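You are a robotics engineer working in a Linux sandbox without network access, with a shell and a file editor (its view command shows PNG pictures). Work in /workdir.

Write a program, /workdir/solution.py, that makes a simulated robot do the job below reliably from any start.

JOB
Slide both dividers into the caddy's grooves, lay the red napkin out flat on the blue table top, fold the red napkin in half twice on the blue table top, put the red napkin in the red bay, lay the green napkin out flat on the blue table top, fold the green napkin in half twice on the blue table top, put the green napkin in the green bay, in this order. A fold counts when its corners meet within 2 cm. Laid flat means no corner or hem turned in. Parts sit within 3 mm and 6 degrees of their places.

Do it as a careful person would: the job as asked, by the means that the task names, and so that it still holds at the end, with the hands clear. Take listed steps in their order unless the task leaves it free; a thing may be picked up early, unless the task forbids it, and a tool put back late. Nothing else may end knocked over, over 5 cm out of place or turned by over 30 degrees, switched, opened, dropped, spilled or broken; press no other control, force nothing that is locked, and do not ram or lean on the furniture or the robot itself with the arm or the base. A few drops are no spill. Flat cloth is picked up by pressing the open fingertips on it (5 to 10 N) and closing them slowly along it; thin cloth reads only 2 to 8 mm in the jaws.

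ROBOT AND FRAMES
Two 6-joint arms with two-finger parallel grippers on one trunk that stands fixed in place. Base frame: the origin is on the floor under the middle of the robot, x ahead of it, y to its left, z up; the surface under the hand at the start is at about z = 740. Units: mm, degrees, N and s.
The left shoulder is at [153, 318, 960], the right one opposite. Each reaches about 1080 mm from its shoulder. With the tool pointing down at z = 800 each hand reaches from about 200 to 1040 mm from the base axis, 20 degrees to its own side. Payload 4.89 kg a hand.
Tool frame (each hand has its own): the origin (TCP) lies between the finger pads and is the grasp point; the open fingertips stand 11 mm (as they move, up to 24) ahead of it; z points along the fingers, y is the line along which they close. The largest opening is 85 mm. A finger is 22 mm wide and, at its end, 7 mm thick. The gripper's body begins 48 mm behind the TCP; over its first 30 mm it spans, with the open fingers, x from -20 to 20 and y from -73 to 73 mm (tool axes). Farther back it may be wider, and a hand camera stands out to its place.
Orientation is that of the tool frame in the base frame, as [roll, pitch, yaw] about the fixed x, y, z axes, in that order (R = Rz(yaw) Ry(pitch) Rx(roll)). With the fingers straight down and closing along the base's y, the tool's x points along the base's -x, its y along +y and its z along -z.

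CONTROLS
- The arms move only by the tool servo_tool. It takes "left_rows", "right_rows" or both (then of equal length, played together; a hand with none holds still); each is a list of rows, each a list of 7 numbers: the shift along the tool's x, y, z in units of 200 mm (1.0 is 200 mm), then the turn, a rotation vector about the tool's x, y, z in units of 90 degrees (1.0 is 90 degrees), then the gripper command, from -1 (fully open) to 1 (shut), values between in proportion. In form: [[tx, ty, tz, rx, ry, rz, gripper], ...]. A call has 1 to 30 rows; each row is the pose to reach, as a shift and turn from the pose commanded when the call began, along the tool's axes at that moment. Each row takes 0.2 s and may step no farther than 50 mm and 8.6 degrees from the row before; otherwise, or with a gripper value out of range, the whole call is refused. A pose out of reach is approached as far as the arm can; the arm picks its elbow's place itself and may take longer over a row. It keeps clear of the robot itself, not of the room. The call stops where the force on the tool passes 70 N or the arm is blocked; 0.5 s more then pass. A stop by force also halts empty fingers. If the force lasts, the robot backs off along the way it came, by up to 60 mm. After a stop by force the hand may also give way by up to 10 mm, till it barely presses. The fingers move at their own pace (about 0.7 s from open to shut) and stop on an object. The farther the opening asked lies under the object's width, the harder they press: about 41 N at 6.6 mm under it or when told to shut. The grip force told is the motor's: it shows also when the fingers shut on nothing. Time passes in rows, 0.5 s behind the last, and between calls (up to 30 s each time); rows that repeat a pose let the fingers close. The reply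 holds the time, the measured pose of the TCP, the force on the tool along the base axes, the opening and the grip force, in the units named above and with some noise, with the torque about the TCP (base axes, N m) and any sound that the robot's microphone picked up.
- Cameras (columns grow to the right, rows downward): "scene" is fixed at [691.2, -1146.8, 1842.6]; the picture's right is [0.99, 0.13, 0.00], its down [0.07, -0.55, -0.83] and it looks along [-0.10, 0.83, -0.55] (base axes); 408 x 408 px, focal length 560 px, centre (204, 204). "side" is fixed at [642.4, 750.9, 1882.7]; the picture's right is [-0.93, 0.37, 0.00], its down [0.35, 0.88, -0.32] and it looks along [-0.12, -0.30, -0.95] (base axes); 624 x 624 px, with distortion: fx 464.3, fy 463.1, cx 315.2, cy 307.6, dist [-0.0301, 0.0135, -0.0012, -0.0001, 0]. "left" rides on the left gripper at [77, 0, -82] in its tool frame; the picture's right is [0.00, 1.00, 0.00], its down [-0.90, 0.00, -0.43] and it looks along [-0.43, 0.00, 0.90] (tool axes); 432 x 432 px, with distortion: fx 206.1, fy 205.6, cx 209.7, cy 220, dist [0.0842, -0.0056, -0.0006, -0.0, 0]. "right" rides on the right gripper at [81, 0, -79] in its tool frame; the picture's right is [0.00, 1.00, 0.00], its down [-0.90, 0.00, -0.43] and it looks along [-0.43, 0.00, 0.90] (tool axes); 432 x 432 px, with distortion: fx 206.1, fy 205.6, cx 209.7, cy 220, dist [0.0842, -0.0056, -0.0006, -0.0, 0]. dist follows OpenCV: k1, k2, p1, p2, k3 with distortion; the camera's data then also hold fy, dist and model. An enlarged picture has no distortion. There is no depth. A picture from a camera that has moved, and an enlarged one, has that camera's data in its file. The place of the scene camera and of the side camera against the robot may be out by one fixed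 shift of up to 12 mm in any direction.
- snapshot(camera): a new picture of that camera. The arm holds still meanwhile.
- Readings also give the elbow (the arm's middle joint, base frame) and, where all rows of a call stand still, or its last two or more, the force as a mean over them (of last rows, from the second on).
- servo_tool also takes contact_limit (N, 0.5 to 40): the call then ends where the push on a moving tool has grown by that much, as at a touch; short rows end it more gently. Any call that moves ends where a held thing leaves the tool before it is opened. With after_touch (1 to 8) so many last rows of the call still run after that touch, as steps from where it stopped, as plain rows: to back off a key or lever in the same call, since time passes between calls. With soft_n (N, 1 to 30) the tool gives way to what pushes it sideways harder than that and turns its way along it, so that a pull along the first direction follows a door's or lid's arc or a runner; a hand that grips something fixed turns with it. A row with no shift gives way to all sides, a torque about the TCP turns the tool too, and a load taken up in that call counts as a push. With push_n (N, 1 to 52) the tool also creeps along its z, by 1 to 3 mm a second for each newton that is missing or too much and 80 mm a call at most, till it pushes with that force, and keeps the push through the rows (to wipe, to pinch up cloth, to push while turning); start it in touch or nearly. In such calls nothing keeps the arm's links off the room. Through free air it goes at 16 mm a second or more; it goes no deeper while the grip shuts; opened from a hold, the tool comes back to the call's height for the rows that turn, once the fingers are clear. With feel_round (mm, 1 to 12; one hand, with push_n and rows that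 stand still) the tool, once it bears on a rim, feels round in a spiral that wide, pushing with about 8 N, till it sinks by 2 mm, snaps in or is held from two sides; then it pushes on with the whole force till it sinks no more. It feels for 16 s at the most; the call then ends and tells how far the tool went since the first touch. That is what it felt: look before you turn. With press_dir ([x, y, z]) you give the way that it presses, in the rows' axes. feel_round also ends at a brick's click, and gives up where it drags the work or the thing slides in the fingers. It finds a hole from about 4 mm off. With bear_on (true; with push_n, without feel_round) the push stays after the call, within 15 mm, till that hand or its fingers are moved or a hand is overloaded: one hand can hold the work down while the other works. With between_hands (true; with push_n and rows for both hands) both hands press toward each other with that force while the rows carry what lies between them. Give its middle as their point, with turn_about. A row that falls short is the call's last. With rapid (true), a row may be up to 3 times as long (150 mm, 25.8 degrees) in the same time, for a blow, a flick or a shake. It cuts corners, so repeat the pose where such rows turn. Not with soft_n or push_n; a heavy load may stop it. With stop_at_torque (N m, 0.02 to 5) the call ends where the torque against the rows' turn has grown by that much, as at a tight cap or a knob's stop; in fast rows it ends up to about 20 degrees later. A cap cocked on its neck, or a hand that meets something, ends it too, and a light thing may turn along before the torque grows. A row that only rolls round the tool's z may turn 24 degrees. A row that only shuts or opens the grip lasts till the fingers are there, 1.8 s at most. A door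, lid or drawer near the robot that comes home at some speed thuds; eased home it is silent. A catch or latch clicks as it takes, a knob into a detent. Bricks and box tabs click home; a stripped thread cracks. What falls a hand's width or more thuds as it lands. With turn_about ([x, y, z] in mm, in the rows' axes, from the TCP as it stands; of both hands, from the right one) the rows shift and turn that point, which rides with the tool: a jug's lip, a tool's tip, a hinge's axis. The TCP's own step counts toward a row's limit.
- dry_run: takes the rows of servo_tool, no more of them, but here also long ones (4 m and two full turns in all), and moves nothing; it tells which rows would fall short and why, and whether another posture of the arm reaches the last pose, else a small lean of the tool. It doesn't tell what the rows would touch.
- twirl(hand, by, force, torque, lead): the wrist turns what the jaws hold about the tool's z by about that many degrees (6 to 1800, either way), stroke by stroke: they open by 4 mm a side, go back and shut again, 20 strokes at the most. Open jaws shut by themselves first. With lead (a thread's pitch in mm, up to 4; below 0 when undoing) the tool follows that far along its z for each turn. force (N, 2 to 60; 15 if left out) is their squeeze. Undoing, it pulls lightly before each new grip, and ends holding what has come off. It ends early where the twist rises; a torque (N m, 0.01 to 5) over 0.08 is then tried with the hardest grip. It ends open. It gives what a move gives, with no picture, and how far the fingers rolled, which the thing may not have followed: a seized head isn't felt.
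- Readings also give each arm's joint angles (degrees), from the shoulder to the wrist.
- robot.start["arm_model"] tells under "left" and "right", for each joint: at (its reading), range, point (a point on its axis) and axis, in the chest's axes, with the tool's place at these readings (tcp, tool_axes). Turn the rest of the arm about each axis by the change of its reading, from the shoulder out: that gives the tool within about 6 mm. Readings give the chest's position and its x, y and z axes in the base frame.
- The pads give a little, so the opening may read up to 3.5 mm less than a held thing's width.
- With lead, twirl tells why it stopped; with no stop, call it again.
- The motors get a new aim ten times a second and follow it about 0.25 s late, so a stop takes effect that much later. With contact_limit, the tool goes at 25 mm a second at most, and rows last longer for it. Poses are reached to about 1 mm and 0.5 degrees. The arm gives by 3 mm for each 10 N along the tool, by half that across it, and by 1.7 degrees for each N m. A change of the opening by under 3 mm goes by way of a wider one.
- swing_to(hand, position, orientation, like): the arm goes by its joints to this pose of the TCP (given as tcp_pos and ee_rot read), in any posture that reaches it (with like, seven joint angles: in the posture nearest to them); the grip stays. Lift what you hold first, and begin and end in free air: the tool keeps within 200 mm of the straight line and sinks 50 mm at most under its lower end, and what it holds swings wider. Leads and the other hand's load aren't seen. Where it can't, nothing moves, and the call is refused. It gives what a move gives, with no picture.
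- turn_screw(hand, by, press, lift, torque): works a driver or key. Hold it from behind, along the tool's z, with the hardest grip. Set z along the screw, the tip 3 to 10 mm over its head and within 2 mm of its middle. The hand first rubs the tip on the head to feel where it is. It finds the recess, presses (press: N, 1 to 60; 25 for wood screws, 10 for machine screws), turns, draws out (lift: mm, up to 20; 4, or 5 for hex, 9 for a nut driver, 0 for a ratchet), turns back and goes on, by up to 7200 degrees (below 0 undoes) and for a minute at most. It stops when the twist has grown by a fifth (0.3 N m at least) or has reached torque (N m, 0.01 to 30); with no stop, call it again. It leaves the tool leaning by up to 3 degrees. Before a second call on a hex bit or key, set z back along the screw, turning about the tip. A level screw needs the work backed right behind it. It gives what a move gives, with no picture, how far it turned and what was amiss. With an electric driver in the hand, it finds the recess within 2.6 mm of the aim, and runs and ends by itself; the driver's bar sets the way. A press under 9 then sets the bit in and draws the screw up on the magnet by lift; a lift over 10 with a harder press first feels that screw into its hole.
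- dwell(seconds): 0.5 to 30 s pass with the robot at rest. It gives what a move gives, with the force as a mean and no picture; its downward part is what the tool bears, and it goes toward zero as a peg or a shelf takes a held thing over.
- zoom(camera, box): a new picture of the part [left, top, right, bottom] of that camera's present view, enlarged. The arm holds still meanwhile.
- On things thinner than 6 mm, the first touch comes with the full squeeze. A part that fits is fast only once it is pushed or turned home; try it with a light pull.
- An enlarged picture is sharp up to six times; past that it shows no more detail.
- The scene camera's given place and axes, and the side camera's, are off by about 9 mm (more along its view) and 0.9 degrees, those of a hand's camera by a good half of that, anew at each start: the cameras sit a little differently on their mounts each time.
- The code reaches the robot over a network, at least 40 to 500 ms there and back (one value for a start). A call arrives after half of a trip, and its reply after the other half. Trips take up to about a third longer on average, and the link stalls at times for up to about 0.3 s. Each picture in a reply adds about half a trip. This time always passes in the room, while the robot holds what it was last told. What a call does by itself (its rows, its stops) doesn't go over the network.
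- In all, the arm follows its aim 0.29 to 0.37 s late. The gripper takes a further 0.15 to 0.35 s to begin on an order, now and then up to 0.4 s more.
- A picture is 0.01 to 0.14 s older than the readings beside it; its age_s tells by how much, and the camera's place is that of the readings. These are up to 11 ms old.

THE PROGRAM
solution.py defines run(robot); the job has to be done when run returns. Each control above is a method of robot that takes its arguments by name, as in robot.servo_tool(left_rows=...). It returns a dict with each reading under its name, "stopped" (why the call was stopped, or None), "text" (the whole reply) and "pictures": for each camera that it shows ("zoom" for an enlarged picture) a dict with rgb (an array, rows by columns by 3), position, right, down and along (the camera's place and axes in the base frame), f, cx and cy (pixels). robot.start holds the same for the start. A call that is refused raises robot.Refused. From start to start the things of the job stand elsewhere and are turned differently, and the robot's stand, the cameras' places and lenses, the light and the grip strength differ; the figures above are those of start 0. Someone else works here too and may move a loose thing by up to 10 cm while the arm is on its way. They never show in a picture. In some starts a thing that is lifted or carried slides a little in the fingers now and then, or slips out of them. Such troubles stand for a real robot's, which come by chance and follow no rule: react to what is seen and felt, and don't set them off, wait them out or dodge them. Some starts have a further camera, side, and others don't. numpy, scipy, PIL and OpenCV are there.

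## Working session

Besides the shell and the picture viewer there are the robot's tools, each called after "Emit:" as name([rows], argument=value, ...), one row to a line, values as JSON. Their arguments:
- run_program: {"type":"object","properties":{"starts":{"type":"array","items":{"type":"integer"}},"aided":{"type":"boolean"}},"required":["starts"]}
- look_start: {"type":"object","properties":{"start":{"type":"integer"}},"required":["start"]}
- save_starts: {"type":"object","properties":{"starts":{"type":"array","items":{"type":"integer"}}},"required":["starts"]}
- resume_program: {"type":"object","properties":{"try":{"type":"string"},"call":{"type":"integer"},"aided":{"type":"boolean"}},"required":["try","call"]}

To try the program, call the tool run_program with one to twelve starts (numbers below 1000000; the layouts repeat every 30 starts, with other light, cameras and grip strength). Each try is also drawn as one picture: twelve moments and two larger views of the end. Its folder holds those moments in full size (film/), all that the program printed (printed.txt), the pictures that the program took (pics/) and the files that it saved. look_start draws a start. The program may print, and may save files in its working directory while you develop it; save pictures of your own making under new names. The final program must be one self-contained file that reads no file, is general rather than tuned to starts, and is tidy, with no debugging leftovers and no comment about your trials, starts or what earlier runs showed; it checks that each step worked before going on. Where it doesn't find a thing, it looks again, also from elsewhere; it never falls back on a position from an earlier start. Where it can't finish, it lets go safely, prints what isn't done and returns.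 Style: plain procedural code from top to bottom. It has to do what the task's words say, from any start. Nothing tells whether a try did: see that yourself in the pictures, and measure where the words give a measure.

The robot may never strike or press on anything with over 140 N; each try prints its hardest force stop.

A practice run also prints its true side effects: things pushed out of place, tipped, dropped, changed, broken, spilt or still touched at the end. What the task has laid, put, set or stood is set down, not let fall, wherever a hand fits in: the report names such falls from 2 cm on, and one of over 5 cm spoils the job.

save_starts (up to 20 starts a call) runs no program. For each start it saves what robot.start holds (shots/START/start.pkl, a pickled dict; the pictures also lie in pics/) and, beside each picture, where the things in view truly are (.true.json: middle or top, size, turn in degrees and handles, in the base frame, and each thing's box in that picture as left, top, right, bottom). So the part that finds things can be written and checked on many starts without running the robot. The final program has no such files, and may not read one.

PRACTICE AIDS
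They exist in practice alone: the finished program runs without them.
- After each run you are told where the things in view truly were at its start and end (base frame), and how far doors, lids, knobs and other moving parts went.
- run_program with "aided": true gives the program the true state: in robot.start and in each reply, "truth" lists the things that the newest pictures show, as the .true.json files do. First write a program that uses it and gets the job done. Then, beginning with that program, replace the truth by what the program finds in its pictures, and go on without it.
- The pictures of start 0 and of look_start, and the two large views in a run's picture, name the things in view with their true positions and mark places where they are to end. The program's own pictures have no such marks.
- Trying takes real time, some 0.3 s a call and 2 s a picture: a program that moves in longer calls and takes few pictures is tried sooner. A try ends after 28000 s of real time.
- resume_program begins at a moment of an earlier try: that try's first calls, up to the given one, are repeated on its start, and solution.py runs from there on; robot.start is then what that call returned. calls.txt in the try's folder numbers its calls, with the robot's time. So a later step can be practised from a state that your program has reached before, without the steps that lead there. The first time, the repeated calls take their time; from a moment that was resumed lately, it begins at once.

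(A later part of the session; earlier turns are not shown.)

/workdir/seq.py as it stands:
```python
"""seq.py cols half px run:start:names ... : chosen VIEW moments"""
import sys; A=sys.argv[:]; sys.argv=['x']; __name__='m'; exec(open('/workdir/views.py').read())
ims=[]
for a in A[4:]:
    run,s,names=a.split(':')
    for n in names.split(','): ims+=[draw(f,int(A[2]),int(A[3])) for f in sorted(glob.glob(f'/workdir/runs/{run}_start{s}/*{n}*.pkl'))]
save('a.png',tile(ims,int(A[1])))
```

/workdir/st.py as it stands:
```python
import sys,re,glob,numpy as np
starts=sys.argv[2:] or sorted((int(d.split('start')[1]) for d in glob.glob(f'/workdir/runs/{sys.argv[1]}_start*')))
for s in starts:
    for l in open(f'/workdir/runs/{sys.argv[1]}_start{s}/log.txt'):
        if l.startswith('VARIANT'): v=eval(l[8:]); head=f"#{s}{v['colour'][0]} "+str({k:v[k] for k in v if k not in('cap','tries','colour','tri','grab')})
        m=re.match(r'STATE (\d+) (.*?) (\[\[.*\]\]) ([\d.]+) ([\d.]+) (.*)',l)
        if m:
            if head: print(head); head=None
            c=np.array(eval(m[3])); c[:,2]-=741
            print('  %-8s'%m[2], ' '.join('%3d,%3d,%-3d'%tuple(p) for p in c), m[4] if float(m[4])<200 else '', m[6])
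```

View /workdir/v/a.png

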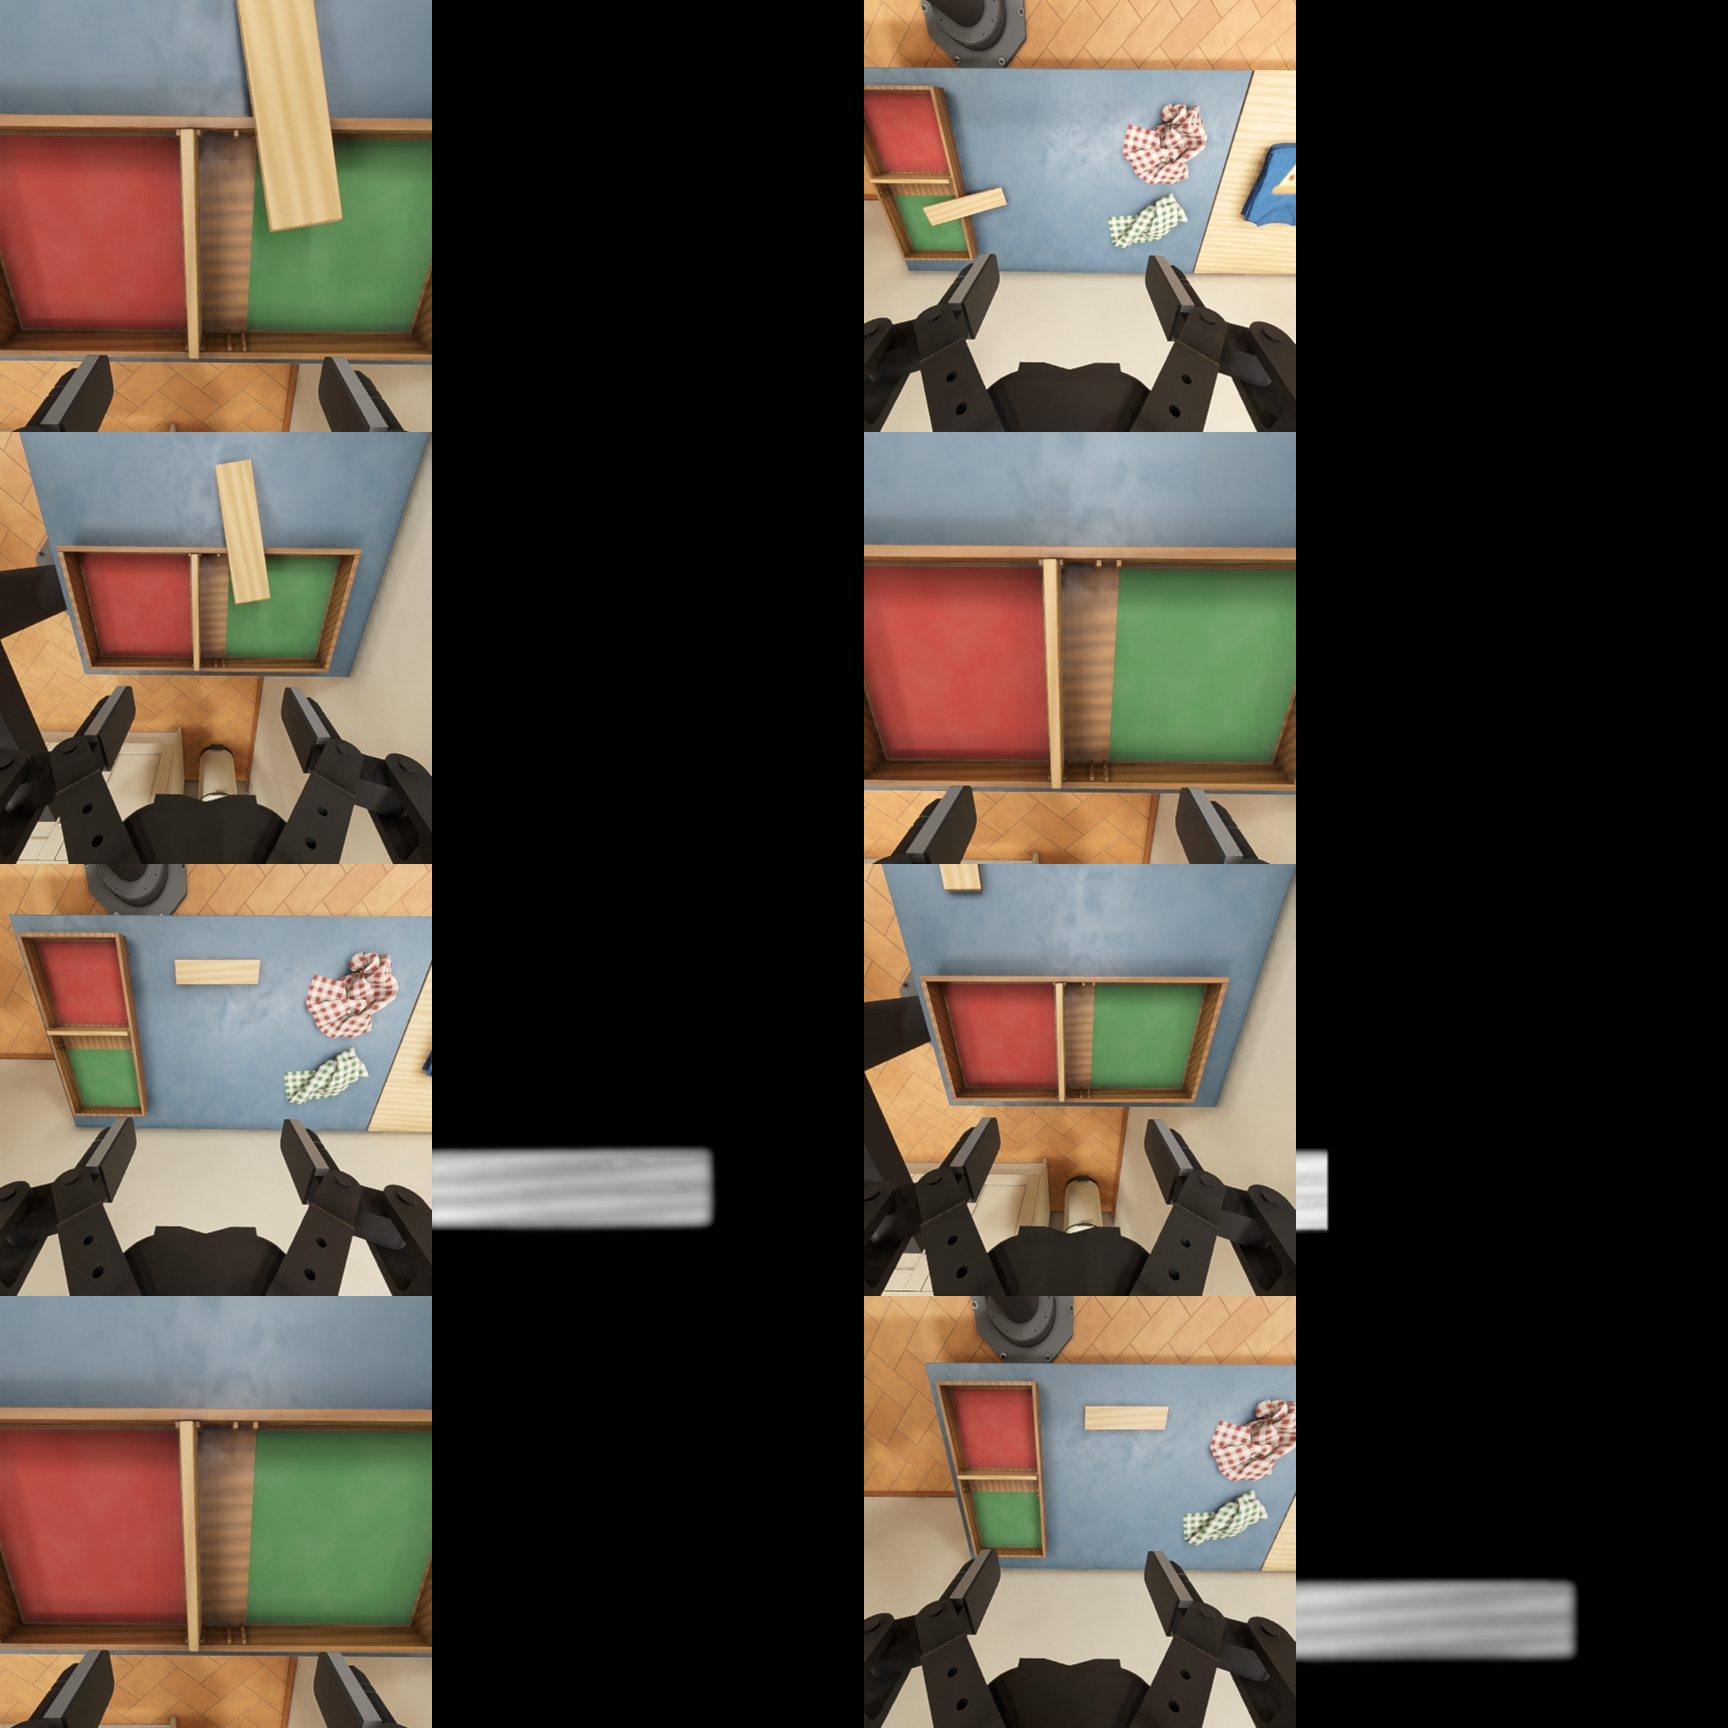

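```bash
cd /workdir; python3 st.py 061 85 86 87 88 95 91 | grep -v "along\|hang 1" | cut -c1-100; python3 seq.py 5 120 360 061:84:_bay 061:85:_bay 061:86:_bay 061:87:_bay 061:88:_bay 061:90:_bay 061:91:_bay 061:95:_bay 061:89:_bay
```

```text
#85r {}
  strip    387,214,0   391,517,0   389,519,0   388,220,7    []
#85g {}
  strip    389,515,3   395,218,1   388,213,0   388,519,0    []
  lifted   596,791,3   302,779,-2  295,787,-5  600,793,0    []
  clamped  596,792,3   299,779,-1  293,787,-3  600,793,0    [2.4]
  packet   597,792,1   592,785,11  596,793,14  600,793,0   16.0 []
  shoved   288,736,-21 287,737,-4  279,735,-6  298,737,-33 33.0 []
  lifted   286,736,17  294,737,25  288,733,31  302,737,7   28.0 []
  clamped  285,737,19  284,737,21  282,734,23  302,738,8   25.0 [4.1]
  hang     498,738,283 499,738,285 499,735,286 497,739,263 23.0 [3.3]
  in       663,104,52  663,105,55  661,103,57  672,100,35  25.0 [3.3]
  bay      642,126,18  648,123,22  644,123,24  646,120,5   19.0 []
#86r {}
  strip    387,212,0   387,516,0   388,517,0   390,218,1    []
  lifted   291,789,-3  595,793,0   596,793,0   297,788,-1   []
  clamped  290,789,-1  595,793,0   596,793,0   295,788,0    [2.1]
  packet   596,790,11  595,794,0   596,793,0   596,788,7   12.0 []
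  shoved   282,735,-5  291,734,-24 288,734,-21 286,736,-10 21.0 []
  lifted   288,734,27  300,735,10  286,735,17  288,736,23  21.0 []
  clamped  283,734,22  301,735,9   285,735,19  284,736,21  22.0 [3.2]
  hang     494,734,288 492,735,268 492,736,286 493,737,288 20.0 [3.2]
  in       404,103,57  412, 99,38  407,105,54  407,106,56  21.0 [3.2]
  bay      387,120,22  389,118,5   383,124,14  389,122,21  17.0 []
#87r {}
  strip    389,213,0   387,514,0   389,518,0   388,218,7    []
  lifted   303,762,-3  564,798,0   570,797,0   310,766,8    []
  clamped  303,762,-4  564,798,0   570,797,0   309,766,8    [36.5]
#87g {}
  strip    390,519,0   390,216,6   387,211,7   388,514,0    []
  lifted   593,786,0   298,755,7   289,752,11  588,789,0    []
  clamped  593,786,0   296,756,11  289,753,15  588,789,0    [2.2]
  packet   593,786,0   580,784,2   580,786,3   587,789,0   13.0 []
  shoved   282,744,-10 291,735,-2  290,733,0   296,737,-26 27.0 []
  lifted   282,743,16  293,734,13  290,733,14  303,739,4   25.0 []
  clamped  282,743,19  291,734,14  288,732,17  302,740,6   24.0 [3.8]
  hang     491,743,285 492,735,273 492,733,278 490,740,262 23.0 [2.9]
  in       660,106,59  658, 96,51  656, 97,56  666, 98,40  21.0 [2.9]
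  bay      639,124,18  641,109,15  641,110,16  644,114,5   17.0 []
#88r {}
  strip    391,214,8   390,513,0   391,515,0   389,216,9    []
  lifted   295,775,7   591,787,0   592,786,0   296,778,7    []
  clamped  295,776,10  591,787,0   592,786,0   296,778,11   [2.3]
  packet   587,787,2   592,786,0   593,786,0   589,788,1   6.0 []
  shoved   289,733,-10 291,739,-21 291,741,-20 288,734,-11 13.0 []
  lifted   287,732,15  288,739,14  288,741,14  287,734,15  9.0 []
  clamped  287,733,19  288,739,15  288,741,16  287,734,18  9.0 [3.8]
  hang     495,732,280 493,739,279 494,741,280 495,733,280 9.0 [2.8]
  in       407, 99,52  412,105,49  413,106,50  408,101,51  9.0 [2.8]
  bay      394,113,8   394,124,6   398,123,7   394,115,7   11.0 []
#88g {}
  strip    396,213,12  392,501,1   391,518,0   392,216,7    []
  lifted   300,782,14  584,785,1   603,785,0   300,784,7    []
  clamped  302,781,18  584,786,1   603,785,0   300,784,8    [1.9]
  packet   602,785,1   594,788,0   603,786,0   593,787,11  15.0 []
  shoved   290,737,-15 291,731,-13 289,738,-18 290,729,0   20.0 []
  lifted   283,737,20  291,730,17  289,737,17  291,730,19  11.0 []
  clamped  282,738,23  288,731,18  288,737,17  287,732,21  10.0 [3.9]
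  hang     497,738,289 497,730,283 496,737,283 498,731,284 10.0 [3.0]
  in       658,107,62  655,101,56  660,106,55  655,101,58  9.0 [3.0]
  bay      637,124,7   635,120,7   637,126,6   639,113,11  14.0 []
#95r {}
  strip    390,218,0   390,515,0   389,518,0   388,219,9    []
  lifted   297,785,0   593,789,0   596,791,0   299,788,7    []
  clamped  296,785,1   593,789,0   596,791,0   298,788,7    [2.3]
  packet   595,782,3   594,790,0   596,791,0   598,785,1   10.0 []
  shoved   289,738,-7  293,735,-23 287,735,-20 288,739,-13 17.0 []
  lifted   289,739,18  288,735,15  284,736,18  286,739,18  6.0 []
  clamped  288,739,18  287,735,15  283,737,19  285,740,18  6.0 [4.1]
  hang     496,740,279 494,736,280 494,738,283 495,741,281 5.0 [3.1]
  in       410,103,56  407,102,55  407,104,58  411,105,57  5.0 [3.1]
  bay      394,116,10  374,120,6   376,119,7   392,120,9   21.0 []
#91r {}
  strip    390,209,6   391,211,0   391,511,0   393,513,0    []
  lifted   301,773,5   304,771,-7  588,786,0   590,785,0    []
  clamped  292,775,14  289,771,-2  589,787,0   590,785,1    [7.7]
  packet   596,784,3   589,783,7   589,787,0   591,786,0   8.0 []
  shoved   282,742,-7  287,738,0   288,739,-12 288,740,-12 12.0 []
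  lifted   285,743,21  291,738,22  289,739,16  289,741,18  8.0 []
  clamped  284,742,22  288,737,20  289,739,17  288,740,18  8.0 [3.6]
  hang     496,739,288 497,734,283 495,736,282 496,738,284 7.0 [2.9]
  in       408,108,58  406,102,54  408,105,52  409,106,54  7.0 [2.9]
  bay      393,127,16  394,117,18  388,124,10  394,126,11  12.0 []
```

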